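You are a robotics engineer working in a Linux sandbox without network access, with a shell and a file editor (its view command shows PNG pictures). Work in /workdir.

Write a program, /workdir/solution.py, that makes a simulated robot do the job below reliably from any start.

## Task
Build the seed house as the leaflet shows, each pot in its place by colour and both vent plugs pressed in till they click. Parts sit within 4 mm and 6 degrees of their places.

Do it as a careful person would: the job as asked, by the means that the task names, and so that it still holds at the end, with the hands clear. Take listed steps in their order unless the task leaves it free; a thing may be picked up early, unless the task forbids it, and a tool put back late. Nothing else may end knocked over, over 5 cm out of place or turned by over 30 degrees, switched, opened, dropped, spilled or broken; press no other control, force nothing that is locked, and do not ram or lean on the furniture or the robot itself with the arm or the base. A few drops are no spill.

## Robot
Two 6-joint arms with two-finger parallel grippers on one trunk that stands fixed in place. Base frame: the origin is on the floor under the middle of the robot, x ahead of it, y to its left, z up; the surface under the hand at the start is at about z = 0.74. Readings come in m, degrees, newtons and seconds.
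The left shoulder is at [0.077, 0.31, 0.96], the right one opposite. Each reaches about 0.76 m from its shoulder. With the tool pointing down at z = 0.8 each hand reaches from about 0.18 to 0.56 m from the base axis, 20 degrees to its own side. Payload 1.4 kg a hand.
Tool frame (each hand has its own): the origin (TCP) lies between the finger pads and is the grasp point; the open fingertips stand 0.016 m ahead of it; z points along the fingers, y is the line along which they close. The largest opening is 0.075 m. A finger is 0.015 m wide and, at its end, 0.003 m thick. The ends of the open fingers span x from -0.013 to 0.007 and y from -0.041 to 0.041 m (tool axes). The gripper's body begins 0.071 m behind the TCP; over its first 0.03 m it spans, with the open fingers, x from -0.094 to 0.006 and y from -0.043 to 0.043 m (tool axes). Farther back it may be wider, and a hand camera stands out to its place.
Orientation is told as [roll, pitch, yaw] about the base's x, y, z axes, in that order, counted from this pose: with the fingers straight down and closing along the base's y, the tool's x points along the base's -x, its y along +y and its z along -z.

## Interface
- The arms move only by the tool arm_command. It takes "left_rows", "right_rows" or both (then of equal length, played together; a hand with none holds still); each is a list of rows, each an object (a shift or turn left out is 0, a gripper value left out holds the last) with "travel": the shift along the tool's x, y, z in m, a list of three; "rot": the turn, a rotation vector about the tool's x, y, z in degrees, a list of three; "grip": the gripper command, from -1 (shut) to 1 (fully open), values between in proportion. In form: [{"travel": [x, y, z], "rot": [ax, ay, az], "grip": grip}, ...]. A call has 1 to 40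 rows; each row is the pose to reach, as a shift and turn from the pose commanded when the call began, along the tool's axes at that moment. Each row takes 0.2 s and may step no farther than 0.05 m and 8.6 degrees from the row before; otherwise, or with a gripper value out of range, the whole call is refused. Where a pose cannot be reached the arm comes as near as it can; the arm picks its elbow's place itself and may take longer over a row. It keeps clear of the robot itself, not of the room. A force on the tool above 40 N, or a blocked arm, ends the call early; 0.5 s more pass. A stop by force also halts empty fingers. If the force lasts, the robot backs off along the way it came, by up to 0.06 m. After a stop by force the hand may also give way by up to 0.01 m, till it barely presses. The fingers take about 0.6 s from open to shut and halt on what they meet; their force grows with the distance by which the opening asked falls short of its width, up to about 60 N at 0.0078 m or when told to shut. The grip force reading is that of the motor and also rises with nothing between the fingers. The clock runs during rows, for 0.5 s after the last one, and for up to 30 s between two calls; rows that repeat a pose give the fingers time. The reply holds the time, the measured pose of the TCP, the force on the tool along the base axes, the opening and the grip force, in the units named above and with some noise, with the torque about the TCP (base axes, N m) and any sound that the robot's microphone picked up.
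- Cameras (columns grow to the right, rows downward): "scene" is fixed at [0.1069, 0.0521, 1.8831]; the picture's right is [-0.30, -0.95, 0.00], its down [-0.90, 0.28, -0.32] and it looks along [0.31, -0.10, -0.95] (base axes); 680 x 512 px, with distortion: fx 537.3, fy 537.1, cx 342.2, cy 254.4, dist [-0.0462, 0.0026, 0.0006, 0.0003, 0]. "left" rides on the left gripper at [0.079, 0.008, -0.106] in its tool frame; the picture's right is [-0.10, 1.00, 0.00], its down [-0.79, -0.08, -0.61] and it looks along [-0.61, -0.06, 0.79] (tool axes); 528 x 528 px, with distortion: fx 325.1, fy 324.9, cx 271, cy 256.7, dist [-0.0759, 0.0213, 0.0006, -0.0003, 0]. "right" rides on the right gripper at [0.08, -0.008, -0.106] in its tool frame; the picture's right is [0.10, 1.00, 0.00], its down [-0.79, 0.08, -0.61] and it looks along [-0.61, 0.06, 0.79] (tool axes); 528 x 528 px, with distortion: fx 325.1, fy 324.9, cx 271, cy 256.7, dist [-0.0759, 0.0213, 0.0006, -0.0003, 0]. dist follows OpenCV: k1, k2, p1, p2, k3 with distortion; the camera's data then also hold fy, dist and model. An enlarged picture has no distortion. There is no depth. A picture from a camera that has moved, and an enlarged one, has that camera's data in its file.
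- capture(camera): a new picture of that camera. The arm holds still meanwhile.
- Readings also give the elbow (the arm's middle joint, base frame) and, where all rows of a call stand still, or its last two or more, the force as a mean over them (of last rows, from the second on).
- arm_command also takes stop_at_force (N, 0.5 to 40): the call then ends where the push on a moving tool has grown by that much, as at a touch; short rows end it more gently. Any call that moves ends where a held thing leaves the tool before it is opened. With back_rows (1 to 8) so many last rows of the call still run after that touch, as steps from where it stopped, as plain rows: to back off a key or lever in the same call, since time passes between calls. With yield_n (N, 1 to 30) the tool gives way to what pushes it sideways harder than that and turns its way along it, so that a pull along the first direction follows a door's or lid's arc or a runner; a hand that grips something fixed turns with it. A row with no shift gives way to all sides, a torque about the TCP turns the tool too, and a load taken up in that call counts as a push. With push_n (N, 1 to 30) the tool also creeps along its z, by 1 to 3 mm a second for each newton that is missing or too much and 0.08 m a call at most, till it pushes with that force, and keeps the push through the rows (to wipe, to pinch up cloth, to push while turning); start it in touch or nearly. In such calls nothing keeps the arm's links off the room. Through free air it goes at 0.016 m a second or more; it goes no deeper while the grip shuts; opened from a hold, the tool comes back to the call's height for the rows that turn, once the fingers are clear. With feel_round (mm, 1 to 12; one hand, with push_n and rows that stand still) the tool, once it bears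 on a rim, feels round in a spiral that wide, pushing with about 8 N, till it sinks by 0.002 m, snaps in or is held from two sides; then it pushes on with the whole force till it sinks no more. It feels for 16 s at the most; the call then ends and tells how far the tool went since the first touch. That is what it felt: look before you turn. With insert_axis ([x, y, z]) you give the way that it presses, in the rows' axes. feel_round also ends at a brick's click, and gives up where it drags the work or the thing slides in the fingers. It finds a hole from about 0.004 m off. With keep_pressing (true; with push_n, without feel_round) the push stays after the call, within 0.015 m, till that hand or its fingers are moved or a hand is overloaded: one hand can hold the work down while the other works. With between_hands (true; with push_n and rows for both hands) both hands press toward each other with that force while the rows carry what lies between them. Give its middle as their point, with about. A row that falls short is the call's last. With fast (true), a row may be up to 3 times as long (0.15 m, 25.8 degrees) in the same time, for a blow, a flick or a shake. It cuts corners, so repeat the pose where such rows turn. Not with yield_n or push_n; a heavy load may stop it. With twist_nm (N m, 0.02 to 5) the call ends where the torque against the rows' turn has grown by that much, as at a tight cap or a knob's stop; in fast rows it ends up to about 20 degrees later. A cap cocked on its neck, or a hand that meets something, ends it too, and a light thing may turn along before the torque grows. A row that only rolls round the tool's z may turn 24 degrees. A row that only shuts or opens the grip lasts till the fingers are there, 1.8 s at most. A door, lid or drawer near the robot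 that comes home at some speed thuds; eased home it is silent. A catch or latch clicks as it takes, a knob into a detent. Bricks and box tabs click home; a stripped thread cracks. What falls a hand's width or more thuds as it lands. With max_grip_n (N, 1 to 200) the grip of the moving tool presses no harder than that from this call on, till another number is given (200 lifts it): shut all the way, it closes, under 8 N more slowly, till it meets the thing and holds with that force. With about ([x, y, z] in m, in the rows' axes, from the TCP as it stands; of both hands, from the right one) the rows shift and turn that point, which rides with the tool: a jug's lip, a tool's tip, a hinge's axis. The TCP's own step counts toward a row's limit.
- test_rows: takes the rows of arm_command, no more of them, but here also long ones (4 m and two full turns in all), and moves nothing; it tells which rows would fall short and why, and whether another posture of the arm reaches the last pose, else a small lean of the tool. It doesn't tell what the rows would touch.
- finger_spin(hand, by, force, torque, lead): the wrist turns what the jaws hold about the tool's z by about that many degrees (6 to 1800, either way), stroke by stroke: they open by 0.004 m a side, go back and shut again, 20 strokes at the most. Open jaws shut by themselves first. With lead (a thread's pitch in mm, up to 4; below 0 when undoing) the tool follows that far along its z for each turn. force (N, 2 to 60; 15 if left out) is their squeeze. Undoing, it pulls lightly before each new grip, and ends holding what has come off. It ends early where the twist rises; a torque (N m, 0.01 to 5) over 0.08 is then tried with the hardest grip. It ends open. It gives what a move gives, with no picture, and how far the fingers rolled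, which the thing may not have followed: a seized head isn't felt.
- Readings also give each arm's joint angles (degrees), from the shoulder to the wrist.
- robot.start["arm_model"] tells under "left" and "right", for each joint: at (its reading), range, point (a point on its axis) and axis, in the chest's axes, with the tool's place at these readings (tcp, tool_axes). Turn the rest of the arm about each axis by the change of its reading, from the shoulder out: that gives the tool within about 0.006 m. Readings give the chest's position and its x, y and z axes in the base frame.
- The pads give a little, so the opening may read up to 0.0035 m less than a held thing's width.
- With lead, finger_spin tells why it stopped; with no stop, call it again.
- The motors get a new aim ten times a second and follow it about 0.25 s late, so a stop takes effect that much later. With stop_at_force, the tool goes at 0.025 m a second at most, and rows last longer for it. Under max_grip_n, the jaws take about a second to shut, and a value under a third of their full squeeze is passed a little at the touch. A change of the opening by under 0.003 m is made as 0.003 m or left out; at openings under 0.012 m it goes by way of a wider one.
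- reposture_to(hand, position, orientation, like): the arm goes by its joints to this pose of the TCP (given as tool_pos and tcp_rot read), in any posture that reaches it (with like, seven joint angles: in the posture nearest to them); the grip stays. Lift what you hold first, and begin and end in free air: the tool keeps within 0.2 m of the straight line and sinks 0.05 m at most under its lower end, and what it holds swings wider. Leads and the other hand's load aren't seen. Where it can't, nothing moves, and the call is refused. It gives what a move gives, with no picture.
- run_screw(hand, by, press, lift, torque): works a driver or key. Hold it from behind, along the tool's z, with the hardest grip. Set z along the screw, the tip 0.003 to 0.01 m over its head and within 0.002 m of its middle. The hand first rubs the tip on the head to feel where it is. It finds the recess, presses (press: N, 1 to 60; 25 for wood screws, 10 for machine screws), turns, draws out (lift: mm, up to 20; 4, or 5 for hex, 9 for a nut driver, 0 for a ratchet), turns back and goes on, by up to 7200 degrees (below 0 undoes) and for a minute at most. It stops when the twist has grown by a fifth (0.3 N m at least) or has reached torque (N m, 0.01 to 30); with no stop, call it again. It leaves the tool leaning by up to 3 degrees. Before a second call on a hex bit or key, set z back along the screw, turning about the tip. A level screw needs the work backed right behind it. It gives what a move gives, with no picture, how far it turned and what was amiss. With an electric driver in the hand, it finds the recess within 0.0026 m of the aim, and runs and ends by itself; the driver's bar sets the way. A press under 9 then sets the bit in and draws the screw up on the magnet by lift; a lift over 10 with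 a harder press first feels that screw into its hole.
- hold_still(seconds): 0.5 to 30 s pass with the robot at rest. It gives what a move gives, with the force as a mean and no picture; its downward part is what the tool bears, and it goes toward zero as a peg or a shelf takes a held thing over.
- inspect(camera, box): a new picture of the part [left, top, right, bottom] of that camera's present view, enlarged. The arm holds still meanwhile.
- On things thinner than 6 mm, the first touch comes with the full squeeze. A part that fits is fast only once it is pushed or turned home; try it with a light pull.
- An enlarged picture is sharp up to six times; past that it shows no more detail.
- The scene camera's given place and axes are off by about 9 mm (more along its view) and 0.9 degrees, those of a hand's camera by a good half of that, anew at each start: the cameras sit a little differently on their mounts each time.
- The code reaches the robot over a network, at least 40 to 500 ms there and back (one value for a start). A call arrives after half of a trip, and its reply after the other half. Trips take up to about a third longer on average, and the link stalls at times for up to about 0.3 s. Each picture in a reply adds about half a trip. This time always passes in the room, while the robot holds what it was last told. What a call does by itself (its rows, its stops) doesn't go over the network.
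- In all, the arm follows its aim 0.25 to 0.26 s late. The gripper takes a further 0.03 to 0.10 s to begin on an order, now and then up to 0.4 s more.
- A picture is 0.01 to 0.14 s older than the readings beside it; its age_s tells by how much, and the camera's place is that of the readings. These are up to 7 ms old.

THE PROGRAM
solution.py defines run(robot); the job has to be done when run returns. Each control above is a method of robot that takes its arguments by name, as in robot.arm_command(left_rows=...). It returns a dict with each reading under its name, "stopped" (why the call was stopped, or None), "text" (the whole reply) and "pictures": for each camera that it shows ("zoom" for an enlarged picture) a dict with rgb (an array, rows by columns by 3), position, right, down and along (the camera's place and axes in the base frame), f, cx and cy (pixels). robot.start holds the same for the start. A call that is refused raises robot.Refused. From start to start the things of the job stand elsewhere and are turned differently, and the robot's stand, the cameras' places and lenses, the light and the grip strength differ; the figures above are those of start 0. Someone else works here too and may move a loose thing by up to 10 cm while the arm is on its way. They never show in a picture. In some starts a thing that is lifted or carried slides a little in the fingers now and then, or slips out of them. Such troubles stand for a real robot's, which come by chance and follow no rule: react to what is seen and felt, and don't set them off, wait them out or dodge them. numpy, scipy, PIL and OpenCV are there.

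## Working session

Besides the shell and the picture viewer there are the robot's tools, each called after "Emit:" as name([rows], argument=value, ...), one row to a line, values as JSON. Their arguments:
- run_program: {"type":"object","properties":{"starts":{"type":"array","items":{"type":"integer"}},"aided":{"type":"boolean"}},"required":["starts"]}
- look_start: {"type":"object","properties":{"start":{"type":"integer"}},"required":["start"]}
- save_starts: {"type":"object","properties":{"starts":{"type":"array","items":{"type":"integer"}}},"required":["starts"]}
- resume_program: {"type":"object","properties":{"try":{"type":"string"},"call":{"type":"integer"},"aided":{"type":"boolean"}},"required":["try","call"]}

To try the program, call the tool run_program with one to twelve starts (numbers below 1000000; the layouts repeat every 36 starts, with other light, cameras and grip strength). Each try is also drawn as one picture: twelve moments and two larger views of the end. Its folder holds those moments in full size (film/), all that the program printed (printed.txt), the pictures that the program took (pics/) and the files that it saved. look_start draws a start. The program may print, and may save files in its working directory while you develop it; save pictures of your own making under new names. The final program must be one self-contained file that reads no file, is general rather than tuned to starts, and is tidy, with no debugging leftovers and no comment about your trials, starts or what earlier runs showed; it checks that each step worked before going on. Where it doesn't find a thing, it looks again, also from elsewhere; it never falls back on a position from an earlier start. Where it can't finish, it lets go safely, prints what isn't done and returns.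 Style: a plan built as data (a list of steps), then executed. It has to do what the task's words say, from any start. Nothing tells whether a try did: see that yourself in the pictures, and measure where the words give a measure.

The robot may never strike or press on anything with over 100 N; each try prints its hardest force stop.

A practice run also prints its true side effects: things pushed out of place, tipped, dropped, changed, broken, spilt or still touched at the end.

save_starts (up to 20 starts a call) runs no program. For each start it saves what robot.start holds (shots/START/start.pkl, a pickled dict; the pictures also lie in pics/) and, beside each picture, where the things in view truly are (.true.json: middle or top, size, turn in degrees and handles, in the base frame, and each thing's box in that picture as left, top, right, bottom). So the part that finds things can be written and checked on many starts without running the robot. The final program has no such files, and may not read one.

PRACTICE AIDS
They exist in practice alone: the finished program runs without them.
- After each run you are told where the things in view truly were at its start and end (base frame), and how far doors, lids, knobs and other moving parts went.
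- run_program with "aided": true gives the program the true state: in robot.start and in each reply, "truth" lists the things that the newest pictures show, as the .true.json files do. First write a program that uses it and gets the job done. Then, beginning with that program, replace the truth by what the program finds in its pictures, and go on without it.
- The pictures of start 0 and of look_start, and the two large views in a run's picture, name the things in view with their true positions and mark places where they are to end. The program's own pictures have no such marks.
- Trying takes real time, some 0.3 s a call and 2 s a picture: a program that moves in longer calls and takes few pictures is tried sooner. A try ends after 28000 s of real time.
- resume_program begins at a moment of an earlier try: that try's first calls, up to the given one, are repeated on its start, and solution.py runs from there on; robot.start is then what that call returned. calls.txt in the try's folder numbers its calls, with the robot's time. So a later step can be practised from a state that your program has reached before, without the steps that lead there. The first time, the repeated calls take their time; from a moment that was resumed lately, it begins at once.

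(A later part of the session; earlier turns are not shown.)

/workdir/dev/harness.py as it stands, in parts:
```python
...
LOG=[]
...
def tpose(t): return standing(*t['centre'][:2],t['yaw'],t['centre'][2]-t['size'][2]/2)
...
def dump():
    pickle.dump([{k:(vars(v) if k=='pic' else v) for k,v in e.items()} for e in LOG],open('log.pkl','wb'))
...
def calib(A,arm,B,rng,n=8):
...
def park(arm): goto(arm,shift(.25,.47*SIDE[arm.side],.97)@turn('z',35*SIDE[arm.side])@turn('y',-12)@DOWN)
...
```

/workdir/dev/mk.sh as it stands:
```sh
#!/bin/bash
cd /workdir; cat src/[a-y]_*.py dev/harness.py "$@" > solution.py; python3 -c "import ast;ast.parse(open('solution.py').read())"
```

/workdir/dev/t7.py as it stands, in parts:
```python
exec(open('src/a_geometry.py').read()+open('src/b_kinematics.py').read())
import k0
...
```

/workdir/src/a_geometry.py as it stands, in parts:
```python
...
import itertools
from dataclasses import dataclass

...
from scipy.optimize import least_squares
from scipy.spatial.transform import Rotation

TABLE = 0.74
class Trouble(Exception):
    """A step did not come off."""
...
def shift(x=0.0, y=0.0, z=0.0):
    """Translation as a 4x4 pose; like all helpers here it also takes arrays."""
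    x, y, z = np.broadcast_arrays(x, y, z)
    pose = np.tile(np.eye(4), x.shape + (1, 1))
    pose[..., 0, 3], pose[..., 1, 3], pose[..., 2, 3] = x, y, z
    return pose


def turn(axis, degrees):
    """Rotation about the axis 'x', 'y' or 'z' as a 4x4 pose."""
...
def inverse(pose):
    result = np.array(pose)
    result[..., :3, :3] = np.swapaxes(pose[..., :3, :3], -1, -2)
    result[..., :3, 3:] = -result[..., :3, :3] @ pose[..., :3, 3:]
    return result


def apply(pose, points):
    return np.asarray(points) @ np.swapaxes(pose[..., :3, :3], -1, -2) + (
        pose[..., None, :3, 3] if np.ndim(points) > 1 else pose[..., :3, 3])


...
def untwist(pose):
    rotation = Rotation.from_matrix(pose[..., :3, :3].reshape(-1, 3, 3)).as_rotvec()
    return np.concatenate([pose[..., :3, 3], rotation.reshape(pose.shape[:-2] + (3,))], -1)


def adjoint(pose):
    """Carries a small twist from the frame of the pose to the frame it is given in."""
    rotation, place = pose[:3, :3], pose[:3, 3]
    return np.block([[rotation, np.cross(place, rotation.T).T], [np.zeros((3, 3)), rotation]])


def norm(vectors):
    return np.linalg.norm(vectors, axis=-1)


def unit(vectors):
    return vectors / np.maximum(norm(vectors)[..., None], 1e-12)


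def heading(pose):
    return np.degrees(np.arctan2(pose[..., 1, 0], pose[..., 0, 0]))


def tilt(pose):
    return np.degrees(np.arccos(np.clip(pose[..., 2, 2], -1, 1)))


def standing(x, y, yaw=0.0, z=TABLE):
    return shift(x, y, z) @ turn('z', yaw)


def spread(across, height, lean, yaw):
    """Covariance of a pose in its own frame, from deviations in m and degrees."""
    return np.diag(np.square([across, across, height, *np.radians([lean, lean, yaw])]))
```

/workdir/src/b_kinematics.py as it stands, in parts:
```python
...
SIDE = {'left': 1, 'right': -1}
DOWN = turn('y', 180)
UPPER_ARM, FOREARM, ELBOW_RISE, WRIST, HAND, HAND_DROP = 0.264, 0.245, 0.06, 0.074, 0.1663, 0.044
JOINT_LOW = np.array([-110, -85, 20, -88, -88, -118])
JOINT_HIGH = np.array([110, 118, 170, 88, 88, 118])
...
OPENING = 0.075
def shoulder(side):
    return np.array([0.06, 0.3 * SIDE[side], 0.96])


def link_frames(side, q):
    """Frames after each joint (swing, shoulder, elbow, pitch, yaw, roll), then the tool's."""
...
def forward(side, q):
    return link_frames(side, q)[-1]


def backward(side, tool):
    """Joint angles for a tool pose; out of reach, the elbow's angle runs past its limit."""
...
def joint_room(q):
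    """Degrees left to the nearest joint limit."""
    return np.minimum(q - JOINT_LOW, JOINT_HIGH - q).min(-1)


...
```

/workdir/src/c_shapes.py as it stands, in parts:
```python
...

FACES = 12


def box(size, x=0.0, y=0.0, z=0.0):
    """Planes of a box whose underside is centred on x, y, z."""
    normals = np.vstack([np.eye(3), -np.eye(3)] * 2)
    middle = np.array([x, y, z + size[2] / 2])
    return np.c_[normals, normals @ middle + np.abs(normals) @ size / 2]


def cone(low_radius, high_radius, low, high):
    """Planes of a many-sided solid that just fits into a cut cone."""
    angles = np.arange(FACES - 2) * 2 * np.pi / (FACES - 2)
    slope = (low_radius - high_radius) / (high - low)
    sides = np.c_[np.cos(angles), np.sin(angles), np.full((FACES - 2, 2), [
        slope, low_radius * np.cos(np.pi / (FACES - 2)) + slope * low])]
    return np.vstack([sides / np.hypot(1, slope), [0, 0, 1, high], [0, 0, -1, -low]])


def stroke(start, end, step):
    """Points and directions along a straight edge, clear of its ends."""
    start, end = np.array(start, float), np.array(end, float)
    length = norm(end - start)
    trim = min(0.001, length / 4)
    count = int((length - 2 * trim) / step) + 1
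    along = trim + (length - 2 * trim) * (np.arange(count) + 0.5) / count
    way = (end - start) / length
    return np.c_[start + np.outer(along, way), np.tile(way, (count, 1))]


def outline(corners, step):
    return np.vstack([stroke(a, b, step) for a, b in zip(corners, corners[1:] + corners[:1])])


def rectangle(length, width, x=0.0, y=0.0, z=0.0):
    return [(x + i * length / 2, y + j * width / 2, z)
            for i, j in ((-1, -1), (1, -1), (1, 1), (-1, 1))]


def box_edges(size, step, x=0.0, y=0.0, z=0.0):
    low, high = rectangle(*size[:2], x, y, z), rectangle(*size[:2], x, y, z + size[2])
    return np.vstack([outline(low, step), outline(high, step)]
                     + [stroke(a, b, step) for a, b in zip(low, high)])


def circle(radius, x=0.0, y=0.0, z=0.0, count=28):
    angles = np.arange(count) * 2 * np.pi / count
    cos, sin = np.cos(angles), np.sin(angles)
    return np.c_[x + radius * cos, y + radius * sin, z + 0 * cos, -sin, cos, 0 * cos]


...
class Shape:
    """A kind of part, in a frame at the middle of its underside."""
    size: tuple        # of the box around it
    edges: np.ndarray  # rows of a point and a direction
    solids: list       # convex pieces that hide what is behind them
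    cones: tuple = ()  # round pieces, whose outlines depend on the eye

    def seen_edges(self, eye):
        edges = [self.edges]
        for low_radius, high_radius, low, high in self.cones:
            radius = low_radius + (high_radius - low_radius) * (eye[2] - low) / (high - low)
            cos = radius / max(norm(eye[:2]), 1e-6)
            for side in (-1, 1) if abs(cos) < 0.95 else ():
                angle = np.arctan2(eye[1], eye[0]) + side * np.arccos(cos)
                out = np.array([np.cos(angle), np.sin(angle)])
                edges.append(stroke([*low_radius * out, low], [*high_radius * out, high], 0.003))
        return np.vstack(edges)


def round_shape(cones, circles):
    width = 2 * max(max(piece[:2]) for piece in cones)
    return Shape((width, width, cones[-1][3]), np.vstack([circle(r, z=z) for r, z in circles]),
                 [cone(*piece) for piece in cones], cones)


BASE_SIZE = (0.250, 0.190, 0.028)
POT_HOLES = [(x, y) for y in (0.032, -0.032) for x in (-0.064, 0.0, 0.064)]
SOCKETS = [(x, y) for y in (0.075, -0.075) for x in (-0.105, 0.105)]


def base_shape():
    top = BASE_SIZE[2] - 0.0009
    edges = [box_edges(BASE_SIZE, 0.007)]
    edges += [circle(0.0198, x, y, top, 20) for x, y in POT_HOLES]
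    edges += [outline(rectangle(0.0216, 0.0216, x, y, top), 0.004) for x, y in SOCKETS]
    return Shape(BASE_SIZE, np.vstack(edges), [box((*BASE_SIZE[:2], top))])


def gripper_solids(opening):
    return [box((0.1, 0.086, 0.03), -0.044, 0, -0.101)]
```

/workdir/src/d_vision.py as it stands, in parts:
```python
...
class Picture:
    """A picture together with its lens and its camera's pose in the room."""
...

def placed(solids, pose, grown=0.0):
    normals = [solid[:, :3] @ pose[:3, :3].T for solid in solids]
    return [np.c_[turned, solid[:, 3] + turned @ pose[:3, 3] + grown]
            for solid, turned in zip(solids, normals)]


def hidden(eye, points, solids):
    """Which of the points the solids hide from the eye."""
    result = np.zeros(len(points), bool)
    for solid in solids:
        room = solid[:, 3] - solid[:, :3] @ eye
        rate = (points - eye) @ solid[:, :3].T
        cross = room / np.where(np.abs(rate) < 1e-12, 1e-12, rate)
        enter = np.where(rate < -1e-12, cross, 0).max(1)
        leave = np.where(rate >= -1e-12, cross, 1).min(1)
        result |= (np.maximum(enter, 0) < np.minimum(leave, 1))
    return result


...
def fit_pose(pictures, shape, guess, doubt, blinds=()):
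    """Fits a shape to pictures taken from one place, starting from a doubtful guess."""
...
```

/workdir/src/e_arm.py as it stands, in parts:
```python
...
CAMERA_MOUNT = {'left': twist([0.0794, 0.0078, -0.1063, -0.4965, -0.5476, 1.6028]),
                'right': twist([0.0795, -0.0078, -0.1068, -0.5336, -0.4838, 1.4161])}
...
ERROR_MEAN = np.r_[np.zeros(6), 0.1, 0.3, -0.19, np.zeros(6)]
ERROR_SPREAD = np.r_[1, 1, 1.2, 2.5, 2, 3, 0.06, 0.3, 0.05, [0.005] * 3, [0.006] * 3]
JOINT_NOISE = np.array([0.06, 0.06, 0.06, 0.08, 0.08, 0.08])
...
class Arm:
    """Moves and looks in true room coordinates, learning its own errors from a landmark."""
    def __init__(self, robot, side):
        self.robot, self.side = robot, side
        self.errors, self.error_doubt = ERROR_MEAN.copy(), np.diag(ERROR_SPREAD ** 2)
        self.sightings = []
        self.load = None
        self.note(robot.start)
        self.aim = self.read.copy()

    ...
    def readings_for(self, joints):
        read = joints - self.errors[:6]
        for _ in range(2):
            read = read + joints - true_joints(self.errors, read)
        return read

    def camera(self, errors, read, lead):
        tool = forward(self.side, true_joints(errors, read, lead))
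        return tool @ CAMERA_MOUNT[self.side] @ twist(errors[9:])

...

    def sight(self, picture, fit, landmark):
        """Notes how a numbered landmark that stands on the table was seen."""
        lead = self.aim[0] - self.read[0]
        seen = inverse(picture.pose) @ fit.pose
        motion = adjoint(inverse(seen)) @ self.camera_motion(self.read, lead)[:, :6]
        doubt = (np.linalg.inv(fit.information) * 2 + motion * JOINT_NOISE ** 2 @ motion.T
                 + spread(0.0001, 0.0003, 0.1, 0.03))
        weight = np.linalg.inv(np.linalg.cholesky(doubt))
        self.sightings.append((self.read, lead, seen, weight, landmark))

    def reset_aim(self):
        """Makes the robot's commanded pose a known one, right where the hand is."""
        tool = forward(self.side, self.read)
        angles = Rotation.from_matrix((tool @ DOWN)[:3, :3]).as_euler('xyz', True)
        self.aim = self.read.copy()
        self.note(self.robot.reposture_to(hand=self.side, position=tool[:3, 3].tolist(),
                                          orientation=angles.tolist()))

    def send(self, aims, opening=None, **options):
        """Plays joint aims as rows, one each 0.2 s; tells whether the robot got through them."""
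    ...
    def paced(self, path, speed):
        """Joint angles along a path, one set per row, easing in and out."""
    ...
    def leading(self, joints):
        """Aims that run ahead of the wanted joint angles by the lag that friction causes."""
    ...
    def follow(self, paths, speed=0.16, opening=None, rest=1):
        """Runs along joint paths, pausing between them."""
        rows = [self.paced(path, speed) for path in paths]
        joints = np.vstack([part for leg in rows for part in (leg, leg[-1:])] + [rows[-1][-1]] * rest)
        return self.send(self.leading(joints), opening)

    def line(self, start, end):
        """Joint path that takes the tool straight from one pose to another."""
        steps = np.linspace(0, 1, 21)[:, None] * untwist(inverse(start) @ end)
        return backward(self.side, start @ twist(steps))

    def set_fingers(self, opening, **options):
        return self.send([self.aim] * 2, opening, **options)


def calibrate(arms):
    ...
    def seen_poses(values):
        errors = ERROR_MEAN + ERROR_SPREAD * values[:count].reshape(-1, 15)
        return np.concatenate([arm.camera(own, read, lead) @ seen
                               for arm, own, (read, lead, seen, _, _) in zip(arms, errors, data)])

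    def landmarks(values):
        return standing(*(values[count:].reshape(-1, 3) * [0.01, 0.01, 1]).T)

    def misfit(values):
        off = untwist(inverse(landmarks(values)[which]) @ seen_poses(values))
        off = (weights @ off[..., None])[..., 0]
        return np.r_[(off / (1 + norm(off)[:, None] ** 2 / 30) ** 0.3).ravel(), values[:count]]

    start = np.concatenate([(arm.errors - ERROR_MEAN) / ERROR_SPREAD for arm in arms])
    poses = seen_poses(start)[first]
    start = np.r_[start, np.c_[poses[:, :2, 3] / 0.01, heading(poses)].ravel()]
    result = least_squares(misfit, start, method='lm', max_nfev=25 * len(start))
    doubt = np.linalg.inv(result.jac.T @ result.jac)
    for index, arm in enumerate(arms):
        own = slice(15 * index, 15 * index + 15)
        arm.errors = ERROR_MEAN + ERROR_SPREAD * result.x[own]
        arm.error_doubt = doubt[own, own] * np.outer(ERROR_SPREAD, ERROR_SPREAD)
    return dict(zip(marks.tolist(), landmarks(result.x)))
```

View /workdir/pics/a.png

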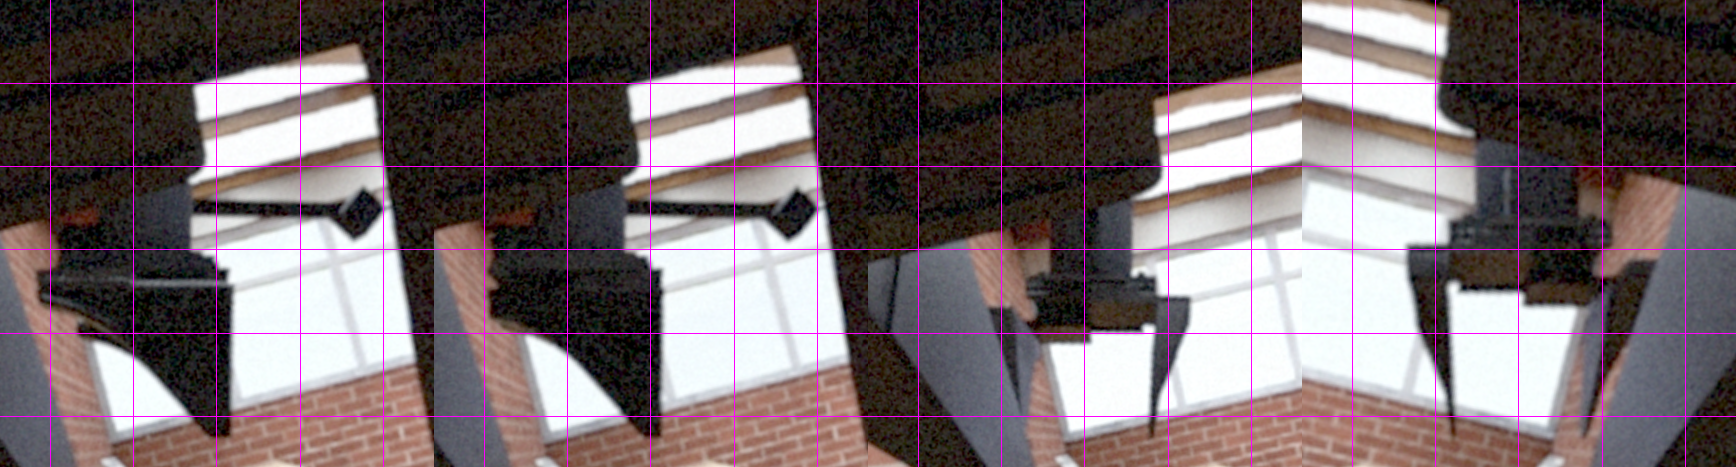

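```bash
cd /workdir; python3 - <<'E'
s=open('src/a_geometry.py').read()
s=s.replace("from scipy.spatial.transform","from scipy.spatial import ConvexHull\nfrom scipy.spatial.transform").replace("import dataclass","import dataclass, field")
open('src/a_geometry.py','w').write(s)
s=open('src/c_shapes.py').read()
a=s.index("FACES = 12");b=s.index("def stroke(")
s=s[:a]+'''def box(size, x=0.0, y=0.0, z=0.0):
    """Planes of a box whose underside is centred on x, y, z."""
    normals = np.vstack([np.eye(3), -np.eye(3)])
    middle = np.array([x, y, z + size[2] / 2])
    return np.c_[normals, normals @ middle + np.abs(normals) @ size / 2]


def hull(points):
    """Planes of the convex solid around some points."""
    return np.unique(ConvexHull(points).equations.round(7), axis=0) * [1, 1, 1, -1]


def placed(solids, pose, grown=0.0):
    normals = [solid[:, :3] @ pose[:3, :3].T for solid in solids]
    return [np.c_[turned, solid[:, 3] + turned @ pose[:3, 3] + grown]
            for solid, turned in zip(solids, normals)]


'''+s[b:]
s=s.replace('''def outline(corners, step):
    return np.vstack([stroke(a, b, step) for a, b in zip(corners, corners[1:] + corners[:1])])
''','''def chain(corners, step):
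    return np.vstack([stroke(a, b, step) for a, b in zip(corners, corners[1:])])


def outline(corners, step):
    return chain(corners + corners[:1], step)
''')
s=s.replace('''    size: tuple        # of the box around it
    edges: np.ndarray  # rows of a point and a direction
    solids: list       # convex pieces that hide what is behind them
''','''    edges: np.ndarray  # rows of a point and a direction
    solids: list       # convex pieces that hide what is behind them
''')
s=s[:s.index("def round_shape")]+'''def round_shape(cones, circles):
    """From cut cones (lower and upper radius, lower and upper height) and sharp circles."""
    solids = [hull(np.vstack([circle(r0, z=z0, count=16), circle(r1, z=z1, count=16)])[:, :3])
              for r0, r1, z0, z1 in cones]
    return Shape(np.vstack([circle(r, z=z) for r, z in circles]), solids, cones)


BASE_SIZE = (0.250, 0.190, 0.028)
ROOF_SIZE = (0.238, 0.178, 0.0122)
HANDLE_SIZE = (0.050, 0.014, 0.024)
POST_SIZE = (0.020, 0.020, 0.125)
PANE_THICKNESS, PANE_HEIGHT = 0.003, 0.100
POT_HOLES = [(x, y) for y in (0.032, -0.032) for x in (-0.064, 0.0, 0.064)]
SOCKETS = [(x, y) for y in (0.075, -0.075) for x in (-0.105, 0.105)]
VENTS = [(-0.0675, 0.0), (0.0675, 0.0)]


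def base_shape():
    mouth = BASE_SIZE[2] - 0.0009
    edges = [box_edges(BASE_SIZE, 0.007)]
    edges += [circle(0.0198, x, y, mouth, 20) for x, y in POT_HOLES]
    edges += [outline(rectangle(0.0216, 0.0216, x, y, mouth), 0.004) for x, y in SOCKETS]
    return Shape(np.vstack(edges), [box((*BASE_SIZE[:2], mouth))])


def roof_shape():
    top = ROOF_SIZE[2]
    edges = [box_edges(ROOF_SIZE, 0.007)]
    edges += [outline(rectangle(0.208, 0.042, 0, y, top), 0.007) for y in (-0.043, 0.043)]
    edges += [circle(0.013, x, y, top - 0.0003) for x, y in VENTS]
    return Shape(np.vstack(edges), [box((*ROOF_SIZE[:2], top - 0.0004)), box(HANDLE_SIZE, z=top)])


def post_shape():
    half, groove, core, low, high = 0.010, 0.0021, 0.005, 0.0010, POST_SIZE[2] - 0.0010
    section = [(half, -half), (half, -groove), (core, -groove), (core, groove), (half, groove),
               (half, half)]
    side = np.vstack([stroke((half, y, low), (half, y, high), 0.005) for y in (-groove, groove, half)]
                     + [chain([(x, y, z) for x, y in section], 0.0015) for z in (low, high)])
    rib = box((half - groove, half - groove, high - low), *[(half + groove) / 2] * 2, low)
    quarters = turn('z', np.arange(4) * 90)
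    return Shape(np.vstack([np.c_[apply(q, side[:, :3]), apply(q, side[:, 3:])] for q in quarters]),
                 [box((2 * core, 2 * core, high - low), z=low)]
                 + [placed([rib], quarter)[0] for quarter in quarters])


def pane_shape(length):
    end, top, bar, cut = length / 2, PANE_HEIGHT, 0.009, 0.003
    rim = [(cut - end, top), (-end, top - cut), (-end, cut), (cut - end, 0), (end - cut, 0),
           (end, cut), (end, top - cut), (end - cut, top)]
    window = [(bar - end, bar), (end - bar, bar), (end - bar, top - bar), (bar - end, top - bar)]
    faces = (-PANE_THICKNESS / 2, PANE_THICKNESS / 2)
    edges = [outline([(x, y, z) for x, z in corners], 0.005)
             for corners in (rim, window) for y in faces]
    solids = [box((length - 2 * cut, PANE_THICKNESS, bar), z=z) for z in (0, top - bar)]
    solids += [box((bar, PANE_THICKNESS, top - 2 * cut), x, z=cut)
               for x in (bar / 2 - end, end - bar / 2)]
    return Shape(np.vstack(edges), solids)


def pot_shape():
    return round_shape([(0.0158, 0.0166, 0, 0.002), (0.0166, 0.0205, 0.002, 0.036),
                        (0.022, 0.022, 0.036, 0.046)],
                       [(0.0158, 0), (0.022, 0.036), (0.022, 0.046), (0.0202, 0.046)])


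def plug_shape():
    return round_shape([(0.018, 0.018, 0.007, 0.0092), (0.0101, 0.0101, 0.010, 0.0235)],
                       [(0.018, 0.007), (0.017, 0.010), (0.0085, 0.025)])


# A finger, in the tool's axes with y counted outward from its inner face.
FINGER_BACK = [(-0.0355, 0, -0.027), (-0.0251, 0, -0.011), (-0.0174, 0, 0.001), (-0.0093, 0, 0.010),
               (-0.0044, 0, 0.0154)]
FINGER_FRONT = [(0.007, 0.0025, 0.0146), (0.007, 0.0038, 0.007), (0.007, 0.0054, -0.002),
                (0.007, 0.0073, -0.013), (0.007, 0.0132, -0.027)]
FINGER_SLICES = [(0.0152, -0.005, 0.003), (0.001, -0.0174, 0.005), (-0.013, -0.0265, 0.0075),
                 (-0.035, -0.043, 0.016), (-0.050, -0.064, 0.023), (-0.075, -0.094, 0.026)]


def on_fingers(points, opening):
    return [(np.array(points) + [0, opening / 2, 0]) * [1, side, 1] for side in (-1, 1)]


def finger_shape():
    """The outline of the open fingers as the hand's own camera sees it."""
    fingers = on_fingers(FINGER_BACK + FINGER_FRONT, OPENING)
    return Shape(np.vstack([chain(finger, 0.0016) for finger in fingers]), [])


def gripper_solids(opening):
    slices = [[(x, y, z) for x in (back, 0.007) for y in (0, thick)]
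              for z, back, thick in FINGER_SLICES]
    pieces = [piece for i, j in ((0, 2), (2, 4), (4, 5))
              for piece in on_fingers(slices[i] + slices[j], opening)]
    return [hull(piece) for piece in pieces] + [box((0.1, 0.09, 0.045), -0.044, 0, -0.101)]


def hand_balls(opening):
    """Balls (middle, radius) that trace the fingers, the gripper's body and the camera."""
    z, back, thick = np.array(FINGER_SLICES[::-1]).T
    points = [(x, y, level) for level in (0.015, 0.008, 0.001, -0.008, -0.018, -0.03, -0.042, -0.055)
              for x in np.linspace(np.interp(level, z, back), 0.007, 3 if level > -0.02 else 5)
              for y in (0, np.interp(level, z, thick))]
    fingers = np.vstack(on_fingers(points, opening))
    body = [(x, y, -0.078, 0.022) for x in (-0.08, -0.044, -0.01) for y in (-0.033, 0, 0.033)]
    stalk = [(x, 0, -0.124, 0.012) for x in (0.005, 0.03, 0.05)] + [(0.077, 0, -0.122, 0.024)]
    wrist = [(-0.044, 0, level, 0.036) for level in (-0.115, -0.145, -0.175)]
    return np.vstack([np.c_[fingers, np.zeros(len(fingers))], body, stalk, wrist])


'''
open('src/c_shapes.py','w').write(s)
s=open('src/d_vision.py').read()
a=s.index("def placed(");b=s.index("def hidden(")
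s=s[:a]+s[b:]
open('src/d_vision.py','w').write(s)
s=open('src/e_arm.py').read()
s=s.replace("[0.005] * 3, [0.006] * 3]","0.003, 0.003, 0.0056, [0.005] * 3]")
s=s.replace("""        self.sightings = []
""","""        self.prior, self.prior_root = self.errors.copy(), np.diag(ERROR_SPREAD)
        self.sightings = []
""")
s=s.replace('''    def sight(self''','''    def find_fingers(self, picture):
        """Learns how the camera sits on the hand from the open fingers in its picture."""
        picture.pose, picture.blinds = CAMERA_MOUNT[self.side], []
        carry = adjoint(picture.pose)
        doubt = np.diag(ERROR_SPREAD[9:] ** 2)
        fit = fit_pose([picture], finger_shape(), np.eye(4), carry @ doubt @ carry.T)
        if fit.agreement < 0.6:
            return False
        doubt = np.linalg.inv(carry.T @ fit.information @ carry + np.linalg.inv(doubt))
        self.prior[9:] = untwist(inverse(picture.pose) @ inverse(fit.pose) @ picture.pose)
        self.prior_root[9:, 9:] = np.linalg.cholesky(doubt + spread(0.0004, 0.0005, 0.1, 0.1))
        self.errors, self.error_doubt = self.prior.copy(), self.prior_root @ self.prior_root.T
        return True

    def sight(self''')
s=s.replace('''        errors = ERROR_MEAN + ERROR_SPREAD * values[:count].reshape(-1, 15)
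        return np.concatenate([arm.camera(own, read, lead) @ seen
                               for arm, own, (read, lead, seen, _, _) in zip(arms, errors, data)])
''','''        return np.concatenate([
            arm.camera(arm.prior + arm.prior_root @ own, read, lead) @ seen
            for arm, own, (read, lead, seen, _, _) in zip(arms, values[:count].reshape(-1, 15), data)])
''').replace("(arm.errors - ERROR_MEAN) / ERROR_SPREAD for","np.linalg.solve(arm.prior_root, arm.errors - arm.prior) for").replace("ERROR_MEAN + ERROR_SPREAD * result.x[own]","arm.prior + arm.prior_root @ result.x[own]").replace("doubt[own, own] * np.outer(ERROR_SPREAD, ERROR_SPREAD)","arm.prior_root @ doubt[own, own] @ arm.prior_root.T")
s=s.replace("        self.load = None\n","        self.load, self.in_hand = None, None\n")
open('src/e_arm.py','w').write(s)
E
cat > src/f_world.py <<'E'
# ---------------------------------------------------------------- kinds of parts, and the table

@dataclass
class Block:
    """A box, with rounded upright edges, that the arms keep away from."""
    size: tuple
    z: float = 0.0
    rounding: float = 0.0

    def distance(self, points):
        beyond = np.abs(points - [0, 0, self.z + self.size[2] / 2]) - np.array(self.size) / 2
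        x, y, z = beyond[..., 0] + self.rounding, beyond[..., 1] + self.rounding, beyond[..., 2]
        flat = np.hypot(np.maximum(x, 0), np.maximum(y, 0)) + np.minimum(np.maximum(x, y), 0)
        flat -= self.rounding
        return np.hypot(np.maximum(flat, 0), np.maximum(z, 0)) + np.minimum(np.maximum(flat, z), 0)

    def balls(self):
        if self.rounding:
            points = np.vstack([circle(self.rounding, z=self.z + z, count=10)
                                for z in (0, self.size[2])])
        else:
            points = np.vstack([box_edges(self.size, 0.022, z=self.z)[:, :3]] + [
                rectangle(*self.size[:2], z=self.z + z) for z in (0, self.size[2])])
        return np.c_[points[:, :3], np.zeros(len(points))]


@dataclass
class Kind:
    name: str
    shape: Shape
    blocks: list
    turns: int = 1         # it looks the same after a full turn divided by this
    width: float = 0.0     # between the fingers that hold it
    opening: float = 0.0   # of the fingers that come to it or leave it
    grips: np.ndarray = field(default_factory=lambda: np.zeros((0, 4, 4)))

    @property
    def round(self):
        return self.turns > 4

    def alike(self, pose):
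        """All poses in which the part would look as it does in this one."""
        return pose @ turn('z', np.arange(self.turns) * 360 / self.turns)

    def balls(self):
        return np.vstack([block.balls() for block in self.blocks])

    def gripped_at(self, points, leans):
        """Adds the grips at these points, leaning along the fingers' faces, that fit the part."""
        grips = np.concatenate([self.alike(np.eye(4)) @ shift(*point) @ turn('y', -lean) @ DOWN
                                for point in points for lean in leans])
        balls = hand_balls(self.opening)
        room = np.min([block.distance(apply(grips, balls[:, :3])) - balls[:, 3]
                       for block in self.blocks], (0, 2))
        self.grips = np.concatenate([self.grips, grips[room > 0.0015]])
        return self


def pane_kind(name, length):
    offsets = np.arange(-3, 4) * (length / 2 - 0.045) / 3
    kind = Kind(name, pane_shape(length), [Block((length, PANE_THICKNESS, PANE_HEIGHT))], 2,
                PANE_THICKNESS, 0.022)
    return kind.gripped_at([(x, 0, PANE_HEIGHT - 0.012) for x in offsets], range(-30, 46, 5))


BASE = Kind('base', base_shape(), [Block(BASE_SIZE)], 2, 0.0244, 0.046)
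POT = Kind('pot', pot_shape(), [Block((0.044, 0.044, 0.046), 0, 0.022)], 24, 0.044, 0.062
           ).gripped_at([(0, 0, 0.039)], range(-10, 61, 5))
POST = Kind('post', post_shape(), [Block(POST_SIZE)], 4, 0.020, 0.040
            ).gripped_at([(0, 0, 0.105)], range(-20, 51, 5))
LONG_PANE, SHORT_PANE = pane_kind('long pane', 0.198), pane_kind('short pane', 0.138)
ROOF = Kind('roof', roof_shape(), [Block(ROOF_SIZE), Block(HANDLE_SIZE, ROOF_SIZE[2])], 2,
            HANDLE_SIZE[1], 0.040).gripped_at([(0, 0, 0.0315)], range(-20, 46, 5))
PLUG = Kind('plug', plug_shape(), [Block((0.036, 0.036, 0.010), 0, 0.018),
                                   Block((0.020, 0.020, 0.015), 0.010, 0.010)], 24, 0.020, 0.038
            ).gripped_at([(0, 0, 0.029)], range(-10, 21, 5)
                         ).gripped_at([(-0.006, 0, 0.0275)], range(25, 51, 5))


def fixture(name, size):
    return Kind(name, Shape(box_edges(size, 0.007), [box(size)]), [Block(size)])


@dataclass(eq=False)
class Thing:
    kind: Kind
    pose: np.ndarray
    colour: str = ''
    built_in: bool = False

    def __str__(self):
        return f'{self.colour} {self.kind.name}'.strip()

    def distance(self, points):
        local = apply(inverse(self.pose), points)
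        return np.min([block.distance(local) for block in self.kind.blocks], 0)


def arm_balls(side, joints, opening, carried=None):
    """Middles and radii of balls over the forearm, the hand and what it carries."""
    frames = link_frames(side, joints)
    hand = hand_balls(opening) if carried is None else np.vstack([hand_balls(opening), carried])
    fore = [(x, 0, ELBOW_RISE) for x in np.linspace(0.03, FOREARM + 0.01, 7)] + [(0, 0, 0)]
    middles = np.concatenate([apply(frames[-1], hand[:, :3]), apply(frames[2], fore),
                              apply(frames[3], [(0.03, 0, 0), (0.07, 0, 0.03)])], -2)
    return middles, np.r_[hand[:, 3], [0.042] * 10]


class World:
    """What is known about the things on the table, and how to move the arms among them."""

    def __init__(self, robot):
        self.robot = robot
        self.arms = {side: Arm(robot, side) for side in SIDE}
        self.things = [Thing(fixture('trunk', (0.2, 0.4, 0.8)), standing(0, 0, z=0.5))]
        self.random = np.random.default_rng(0)

    def all(self, kind):
        return [thing for thing in self.things if thing.kind is kind]

    def other(self, arm):
        return self.arms['left' if arm.side == 'right' else 'right']

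    def resting(self, but=()):
        held = [arm.load for arm in self.arms.values()]
        return [thing for thing in self.things if thing not in held and thing not in but]

    def carried_balls(self, arm):
        if arm.load is not None:
            balls = arm.load.kind.balls()
            return np.c_[apply(arm.in_hand, balls[:, :3]), balls[:, 3]]

    def clearance(self, arm, joints, opening, carried=None, but=(), partner=True):
        """Least distance from the arm to anything else, for each set of joint angles."""
        middles, radii = arm_balls(arm.side, joints.reshape(-1, 6), opening, carried)
        room = np.minimum((middles[..., 2] - radii).min(1) - TABLE, 0.06)
        for thing in self.resting(but):
            near = np.flatnonzero((thing.distance(middles[:, ::6]) - radii[::6]).min(1) < 0.11)
            room[near] = np.minimum(room[near], (thing.distance(middles[near]) - radii).min(1))
        if partner:
            other = self.other(arm)
            theirs, sizes = arm_balls(other.side, other.joints, other.opening,
                                      self.carried_balls(other))
            gaps = norm(middles[:, :, None][:, radii > 0] - theirs[sizes > 0])
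            gaps = gaps - radii[radii > 0, None] - sizes[sizes > 0]
            room = np.minimum(room, gaps.min((1, 2)) - 0.04)
        return room.reshape(joints.shape[:-1])

    def route(self, arm, goal, opening):
        """Straight joint paths, by way of at most two corners, that keep clear of everything."""
        start, carried = arm.joints, self.carried_balls(arm)
        ends = self.clearance(arm, np.array([start, goal]), opening, carried)

        def leg(first, second):
            count = int(np.abs(second - first) @ [0.5, 0.5, 0.4, 0.3, 0.3, 0.15] / 1.2) + 3
            return np.linspace(first, second, count)

        def safe(path):
            tips = forward(arm.side, path)[:, :3, 3]
            wanted = np.min([end + 0.2 * norm(tips - forward(arm.side, joints)[:3, 3]) - 0.003
                             for end, joints in zip(ends, (start, goal))], 0)
            return all((self.clearance(arm, path[first::4], opening, carried)
                        > np.minimum(wanted, 0.022)[first::4]).all()
                       for first in range(min(4, len(path))))

        def raised(joints, height):
            pose = shift(z=height) @ forward(arm.side, joints)
            options = backward(arm.side, np.array([
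                shift(*(-back * unit((pose[:3, 3] - shoulder(arm.side)) * [1, 1, 0]))) @ pose
                for back in (0, 0.03, 0.06, 0.1)]))
            return np.clip(options[np.argmax(options[:, 2] > 30)], JOINT_LOW + 5, JOINT_HIGH - 5)

        ways = [[]]
        for height in (0.04, 0.08, 0.13, 0.19):
            up, over = raised(start, height), raised(goal, height)
            ways += [[up], [over], [raised((start + goal) / 2, height)], [up, over]]
        for _ in range(60):
            ways.append([np.clip(raised(end, self.random.uniform(0.02, 0.2))
                                 + self.random.normal(size=6) * 10, JOINT_LOW + 5, JOINT_HIGH - 5)
                         for end in (start, goal)])
        for way in ways:
            corners = [start, *way, goal]
            legs = [leg(a, b) for a, b in zip(corners, corners[1:])]
            if all(safe(path) for path in legs):
                return legs
        raise Trouble(f'the {arm.side} arm finds no free way')

    def travel(self, arm, goal, opening=None):
        """Takes the arm to these joint angles through free air."""
        legs = self.route(arm, goal, max(opening or 0, arm.opening))
        if not arm.follow(legs, opening=opening, rest=2):
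            raise Trouble(f'the {arm.side} arm was stopped on its way')

    def blinds(self, thing):
        return [solid for other in self.things if other is not thing
                for solid in placed(other.kind.shape.solids, other.pose, 0.001)]

    def look(self, arm):
        picture = arm.look()
        if arm.load is not None:
            arm.load.pose = arm.tool @ arm.in_hand
        return picture

    def measure(self, thing, pictures, doubt, guess=None):
        """Fits a thing where it is believed to be, allowing for the camera's own error."""
        guess = thing.pose if guess is None else guess
        carry = adjoint(inverse(guess) @ pictures[0].pose)
        doubt = doubt + carry @ pictures[0].doubt @ carry.T
        if thing.kind.round:
            doubt = doubt * np.outer(*[[1, 1, 1, 1, 1, 0]] * 2)
        return fit_pose(pictures, thing.kind.shape, guess, doubt, self.blinds(thing))


E
python3 - <<'E'
import sys;sys.path.insert(0,'/workdir/dev')
from lib import *
for k in (POT,POST,LONG_PANE,SHORT_PANE,ROOF,PLUG):
    g=k.grips[::k.turns];print(k.name,len(k.grips),len(k.balls()),len(k.shape.edges),sorted(set(np.round(np.degrees(np.arctan2(g[:,0,2],-g[:,2,2]))).tolist())))
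print(len(hand_balls(.05)))
E
```

```text
pot 360 20 112 [-10.0, -5.0, 0.0, 5.0, 10.0, 15.0, 20.0, 25.0, 30.0, 35.0, 40.0, 45.0, 50.0, 55.0, 60.0]
post 60 40 428 [-20.0, -15.0, -10.0, -5.0, 0.0, 5.0, 10.0, 15.0, 20.0, 25.0, 30.0, 35.0, 40.0, 45.0, 50.0]
long pane 212 68 452 [-30.0, -25.0, -20.0, -15.0, -10.0, -5.0, 0.0, 5.0, 10.0, 15.0, 20.0, 25.0, 30.0, 35.0, 40.0, 45.0]
short pane 222 60 356 [-30.0, -25.0, -20.0, -15.0, -10.0, -5.0, 0.0, 5.0, 10.0, 15.0, 20.0, 25.0, 30.0, 35.0, 40.0, 45.0]
roof 28 124 448 [-20.0, -15.0, -10.0, -5.0, 0.0, 5.0, 10.0, 15.0, 20.0, 25.0, 30.0, 35.0, 40.0, 45.0]
plug 312 40 84 [-10.0, -5.0, 0.0, 5.0, 10.0, 15.0, 20.0, 25.0, 30.0, 35.0, 40.0, 45.0, 50.0]
136
```

```bash
cd /workdir; cat > src/h_skills.py <<'E'
# ---------------------------------------------------------------- taking and placing

BACK_OFF = 0.045
ON_TABLE = spread(0.003, 0.0007, 0.3, 1.5)
IN_FINGERS = spread(0.0015, 0.002, 1.5, 1.5)


def raised(pose, height):
    return shift(z=height) @ pose


def backed(tool, distance=BACK_OFF):
    return tool @ shift(z=-distance)


def grip_options(world, arm, thing, grips, lift):
    """Joint angles for coming to the thing, closing on it and lifting it, for each grip."""
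    tools = thing.pose @ grips
    return backward(arm.side, np.stack([backed(tools), tools, raised(tools, lift)], -3))


def comfort(arm, joints):
    """Score of a sequence of joint angles: room to the limits counts, up to a point."""
    reads = arm.readings_for(joints)
    return np.minimum(joint_room(reads).min(-1), 16)


def choose_grip(world, arm, thing, seats, lift, entry):
    """The best grip and seat for one arm: (score, grip, seat), or None."""
    kind, grips = thing.kind, thing.kind.grips
    taking = grip_options(world, arm, thing, grips, lift)
    tools = seats[None] @ grips[:, None]
    placing = backward(arm.side, np.stack([raised(tools, entry + 0.015), tools, backed(tools)], -3))
    room = np.minimum(comfort(arm, taking)[:, None], comfort(arm, placing))
    lean = tilt(grips @ DOWN)
    score = (room - (0.1 * lean + 60 * norm(grips[:, :2, 3]))[:, None]
             - 0.012 * np.abs(taking[:, None, 1, 5]) - 0.012 * np.abs(placing[:, :, 1, 5]))
    order = [index for index in np.argsort(-score, None) if room.flat[index] > 3]
    best, taking_room = None, {}
    for index in order[:250]:
        grip, seat = np.unravel_index(index, score.shape)
        if best and score[grip, seat] < best[0]:
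            break
        if grip not in taking_room:
            path = np.linspace(*taking[grip, :2], 4)
            taking_room[grip] = world.clearance(arm, path, kind.opening, but=[thing], partner=False).min()
        if taking_room[grip] < 0.002:
            continue
        path = np.linspace(*placing[grip, seat, 1:], 4)
        gap = min(taking_room[grip], world.clearance(arm, path, kind.opening, but=[thing], partner=False).min())
        value = score[grip, seat] - 1000 * max(0.01 - gap, 0)
        if gap > 0.002 and (best is None or value > best[0]):
            best = (value, grips[grip], seats[seat])
    return best


def see_load(world, arm, pictures):
    """Measures how the load lies in the fingers."""
    thing = arm.load
    fit = fit_pose(pictures, thing.kind.shape, arm.tool @ arm.in_hand, IN_FINGERS * np.outer(*[[1, 1, 1, 1, 1, not thing.kind.round]] * 2), world.blinds(thing))
    dbg('load', arm, pictures, thing, fit, arm.tool @ arm.in_hand)
    if fit.agreement > 0.35:
        thing.pose, arm.in_hand = fit.pose, inverse(arm.tool) @ fit.pose
    return fit


def see(world, arm, thing, pictures, doubt=ON_TABLE):
    fit = world.measure(thing, pictures, doubt)
    dbg('see', arm, pictures, thing, fit, thing.pose)
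    if fit.agreement > 0.35:
        thing.pose = fit.pose
    return fit


def take(world, arm, thing, grip, lift):
    kind = thing.kind
    world.travel(arm, backward(arm.side, backed(thing.pose @ grip)), kind.opening)
    see(world, arm, thing, [world.look(arm)])
    tool = thing.pose @ grip
    arm.follow([arm.line(arm.tool, backed(tool, 0.03)), arm.line(backed(tool, 0.03), tool)], 0.05)
    see(world, arm, thing, [world.look(arm)], spread(0.001, 0.0007, 0.3, 0.5))
    say('grip error', mm(inverse(thing.pose @ grip) @ arm.tool))
    arm.set_fingers(0)
    say('width', arm.opening, arm.reply[f'{arm.side}_grip_force'])
    arm.load, arm.in_hand = thing, inverse(arm.tool) @ thing.pose
    arm.follow([arm.line(arm.tool, raised(arm.tool, lift))], 0.06, rest=2)
    see_load(world, arm, [world.look(arm)])
    say('in hand', mm(grip @ arm.in_hand))


def stroke_down(arm, top, mouth, bottom):
    """Lowers the tool through three poses; every joint gets a run-up, so that none sticks."""
    upper, lower = arm.line(top, mouth), arm.line(mouth, bottom)
    travel = upper[-1] - upper[0]
    run_up = np.where(travel < 0, -1, 1) * np.maximum(0.8 - np.abs(travel), 0)
    upper = upper - np.linspace(1.3, -0.3, len(upper)).clip(0, 1)[:, None] * run_up
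    start = arm.paced(np.linspace(arm.joints, upper[0], 5), 0.06)
    down = arm.paced(np.vstack([upper, lower]), 0.022)
    return arm.send(arm.leading(np.vstack([start, start[-1:], down, down[-1:]])))


def insert(world, arm, thing, seat_of, entry, probe, look_at):
    nudge = np.zeros(3)
    world.travel(arm, backward(arm.side, raised(seat_of(), entry + 0.015) @ inverse(arm.in_hand)))
    pictures = [world.look(arm)]
    see_load(world, arm, pictures)
    look_at(pictures)
    for attempt in range(6):
        seat = seat_of()
        aimed = shift(*nudge[:2]) @ seat @ turn('z', nudge[2]) @ inverse(arm.in_hand)
        stroke_down(arm, raised(aimed, entry + 0.014), raised(aimed, entry + 0.002), raised(aimed, entry - probe))
        pictures = [world.look(arm)]
        see_load(world, arm, pictures)
        look_at(pictures)
        off = inverse(seat_of()) @ thing.pose
        say('landed', mm(raised(off, -entry)), arm.reply[f'{arm.side}_force'], (arm.aim - arm.read).round(1))
        if off[2, 3] < entry - probe / 2:
            break
        nudge -= 0.7 * np.r_[thing.pose[:2, 3] - seat_of()[:2, 3], heading(off) * (not thing.kind.round)]
    else:
        raise Trouble('no')
    arm.follow([arm.line(arm.tool, raised(seat_of(), -0.001) @ inverse(arm.in_hand))], 0.04)
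    say('seated', mm(inverse(seat_of()) @ arm.tool @ arm.in_hand), arm.reply[f'{arm.side}_force'], (arm.aim - arm.read).round(1))


def let_go(world, arm):
    thing = arm.load
    thing.pose = arm.tool @ arm.in_hand
    arm.set_fingers(thing.kind.opening)
    arm.load = None
    arm.follow([arm.line(arm.tool, backed(arm.tool))], 0.06, rest=2)


E
cat >> dev/harness.py <<'E'
def mm(T): return (untwist(T)*np.r_[[1000]*3,[57.3]*3]).round(1)
def say(*a): print(*a)
def dbg(tag,arm,pictures,thing,fit,guess):
    say('  ',tag,str(thing),round(fit.agreement,2),fit.points,mm(inverse(guess)@fit.pose),'#%d'%len(LOG))
    for p in pictures:
        q=Picture.__new__(Picture);q.__dict__.update(vars(p));q.maps={}
        LOG.append(dict(tag=tag,side=arm.side if arm else '',pic=q,kind=thing.kind.name,guess=guess,fit=fit.pose,agreement=fit.agreement))
KINDS={'seed house base':BASE,'corner post':POST,'long pane':LONG_PANE,'short pane':SHORT_PANE,'seedling pot':POT,'seed house roof':ROOF,'vent plug':PLUG}
def aided_world(robot,plugs=()):
    W=World(robot);rng=np.random.default_rng(0)
    for t in robot.start['truth']:
        if t['name'] in KINDS: W.things.append(Thing(KINDS[t['name']],tpose(t)))
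    for p in plugs: W.things.append(Thing(PLUG,standing(*p)))
    B=W.all(BASE)[0];B0=B.pose
    for h,a in W.arms.items(): print('fingers',a.find_fingers(Picture(robot.start['pictures'][h])));a.reset_aim();park(a)
    for h in('right','left'): B.pose=calib(W.arms,W.arms[h],B.pose,rng,6);park(W.arms[h])
    print(mm(inverse(B0)@B.pose))
    for t in W.things[1:]:
        if t is not B: t.pose=B.pose@inverse(B0)@t.pose
    return W
def save_state(W,name):
    st=dict(arms={h:{k:v for k,v in vars(a).items() if k not in('robot','load')} for h,a in W.arms.items()},load={h:W.things.index(a.load) if a.load else None for h,a in W.arms.items()},
        things=[(t.kind.name,t.kind.blocks[0].size,t.pose,t.colour,t.built_in) for t in W.things],calls=CALLS[0])
    pickle.dump(st,open(name+'.pkl','wb'));print('STATE',name,'call',CALLS[0])
def load_state(robot,path):
    st=pickle.load(open(path,'rb'));W=World(robot);K={k.name:k for k in KINDS.values()}
    W.things=[Thing(K.get(n) or fixture(n,sz),p,c,b) for n,sz,p,c,b in st['things']];CALLS[0]=st['calls']
    for h,a in W.arms.items():
        a.__dict__.update(st['arms'][h]);a.load=None if st['load'][h] is None else W.things[st['load'][h]]
    return W
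CALLS=[0]
class Counted:
    def __init__(s,r): s.r=r;s.start=r.start;s.Refused=r.Refused
    def __getattr__(s,k):
        f=getattr(s.r,k)
        def g(**kw): CALLS[0]+=1;return f(**kw)
        return g
E
cat > dev/x2.py <<'E'
def run(robot):
    robot=Counted(robot)
    try:
        W=aided_world(robot,[(.582,.169),(.653,.263)]);L,R=W.arms['left'],W.arms['right'];B=W.all(BASE)[0]
        save_state(W,'cal')
        for yaw in (0,180):
            g=turn('z',yaw)@shift(0,0,.033)@DOWN;print(backward('right',B.pose@g))
        g=shift(0,0,.033)@turn('y',-15)@DOWN
        take(W,R,B,g,.004)
        print('force',robot.hold_still(seconds=1)['right_mean force'])
        goal=standing(.40,-.015,0)
        R.follow([R.line(R.tool,raised(goal,.004)@inverse(R.in_hand))],.06);R.follow([R.line(R.tool,raised(goal,-.001)@inverse(R.in_hand))],.04)
        let_go(W,R);R.follow([R.line(R.tool,raised(R.tool,.08))],rest=2);see(W,R,B,[W.look(R)]);print(B.pose[:3,3],heading(B.pose));park(R)
        save_state(W,'base')
    finally: dump()
E
dev/mk.sh dev/x2.py
```

```text
(no output)
```

Emit:
run_program(starts=[0], aided=true)

```text
start 0: the program ran to its end; ended at 122 s after 46 calls; force stops 0; side effects: none; picture: runs/011_start0/film.png
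truly, at the start (base frame, m): seed house base middle [0.5, -0.016, 0.754], turned 17.0 degrees; seedling pot middle [0.279, 0.008, 0.763], turned 113.0 degrees; seedling pot middle [0.476, 0.172, 0.763], turned -38.0 degrees; seedling pot middle [0.371, 0.35, 0.763], turned 139.0 degrees; seedling pot middle [0.503, 0.279, 0.763], turned 78.0 degrees; seedling pot middle [0.402, 0.271, 0.763], turned -133.0 degrees; seedling pot middle [0.312, 0.174, 0.763], turned 158.0 degrees; corner post middle [0.447, -0.399, 0.808], turned -92.0 degrees; corner post middle [0.499, -0.402, 0.808], turned -92.0 degrees; corner post middle [0.395, -0.397, 0.808], turned -92.0 degrees; corner post middle [0.343, -0.395, 0.808], turned -92.0 degrees; long pane middle [0.436, -0.294, 0.796], turned -5.0 degrees; long pane middle [0.439, -0.258, 0.796], turned -5.0 degrees; short pane middle [0.442, -0.223, 0.796], turned -5.0 degrees; short pane middle [0.445, -0.187, 0.796], turned -5.0 degrees; seed house roof middle [0.544, 0.467, 0.758], turned -71.0 degrees
truly, at the end (base frame, m): seed house base middle [0.426, -0.016, 0.754], turned 2.0 degrees; seedling pot middle [0.279, 0.008, 0.763], turned 113.0 degrees; seedling pot middle [0.476, 0.172, 0.763], turned -38.0 degrees; seedling pot middle [0.371, 0.35, 0.763], turned 139.0 degrees; seedling pot middle [0.503, 0.279, 0.763], turned 78.0 degrees; seedling pot middle [0.402, 0.271, 0.763], turned -133.0 degrees; seedling pot middle [0.312, 0.174, 0.763], turned 158.0 degrees; corner post middle [0.447, -0.399, 0.808], turned -92.0 degrees; corner post middle [0.499, -0.402, 0.808], turned -92.0 degrees; corner post middle [0.395, -0.397, 0.808], turned -92.0 degrees; corner post middle [0.343, -0.395, 0.808], turned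 -92.0 degrees; long pane middle [0.436, -0.294, 0.796], turned -5.0 degrees; long pane middle [0.439, -0.258, 0.796], turned -5.0 degrees; short pane middle [0.442, -0.223, 0.796], turned -5.0 degrees; short pane middle [0.445, -0.187, 0.796], turned -5.0 degrees; seed house roof middle [0.544, 0.467, 0.758], turned -71.0 degrees
fingers True
fingers True
right 0.87 370 [13.75  6.93 11.26  0.12 -3.48  0.24] [ 0.26  0.57 -0.02  2.05 -0.56  1.27]
right 0.82 290 [ 1.75  0.11 -0.27  0.2  -0.35 -0.11] [ 0.09  0.44 -0.84  1.29 -0.08 -0.12]
right 0.9 287 [ 2.13  0.9   3.96  0.08 -0.33  0.07] [-0.13 -0.03  0.56 -0.41  0.69 -0.53]
right 0.9 291 [-0.51 -0.75 -0.95 -0.04  0.09 -0.04] [ 0.09  0.22 -0.42 -0.05 -0.07 -0.17]
right 0.85 295 [ 0.77 -0.3   0.26 -0.01 -0.01 -0.06] [-0.06  0.17 -0.31  0.06  0.16 -0.21]
right 0.92 349 [-0.36 -0.87  0.04 -0.02 -0.05 -0.25] [-0.09  0.42 -0.51  0.37  0.19 -0.13]
[-0.    0.71 -0.15  2.75 -0.35  0.6   0.01  0.11 -0.2 ] [-3.14  0.91  8.87] [-0.04  0.15  0.25] [1.   0.3  0.49 0.25 0.13 0.33]
left 0.92 335 [12.49 -8.45  2.03 -0.43 -1.47  0.07] [ 0.17  0.41 -0.36  1.74 -0.57  0.3 ]
left 0.91 313 [ 2.54 -0.06  2.94 -0.   -0.22  0.25] [ 0.22  0.28  0.01  0.23 -0.23 -0.02]
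left 0.98 297 [ 0.76  0.01 -0.05  0.06  0.03  0.17] [-0.14  0.3   0.08  0.11  0.4   0.06]
left 0.92 340 [-3.32 -1.67  2.01 -0.32  0.44  0.13] [ 0.05  0.21 -0.35 -0.19  0.42 -0.26]
left 0.88 321 [ 0.51 -0.43  1.44 -0.11 -0.01 -0.1 ] [-0.02  0.01  0.44 -0.04 -0.05 -0.2 ]
left 0.93 310 [ 0.57  0.27  0.31  0.05 -0.05 -0.06] [ 0.13  0.06 -0.06  0.36  0.16 -0.02]
[ 0.02  0.06  0.24  1.36 -0.37  0.34  0.06  0.45 -0.19] [ 0.39 -5.04 13.11] [-0.4  -0.   -0.04] [0.16 0.23 0.35 0.19 0.11 0.27]
[-6.6  1.7  0.   0.   0.  -0.7]
STATE cal call 31
[31.92 84.36 -1.4  81.88 -0.   15.57]
[  34.76   56.76   68.25   54.99    0.   -161.58]
   see base 0.93 148 [-1.4 -0.9 -1.9 -0.2 -0.  -0.2] #12
   see base 0.8 113 [-0.6  0.6  0.1  0.1 -0.   0.1] #13
grip error [-2.3 -1.1 -0.1  0.3 -0.2 -0.1]
width 0.0283 59.8
   load base 0.79 113 [ 0.  -0.5 -0.  -0.1 -0.1 -0.2] #14
in hand [ 2.   0.5 -1.8  0.2 -0.8 -0.4]
force [-5.95, -3.06, -4.47]
   see base 0.35 194 [ 3.8 -0.7 -0.5 -0.   0.2  0.9] #15
[ 0.42 -0.02  0.74] 1.3330185273853385
STATE base call 46
```

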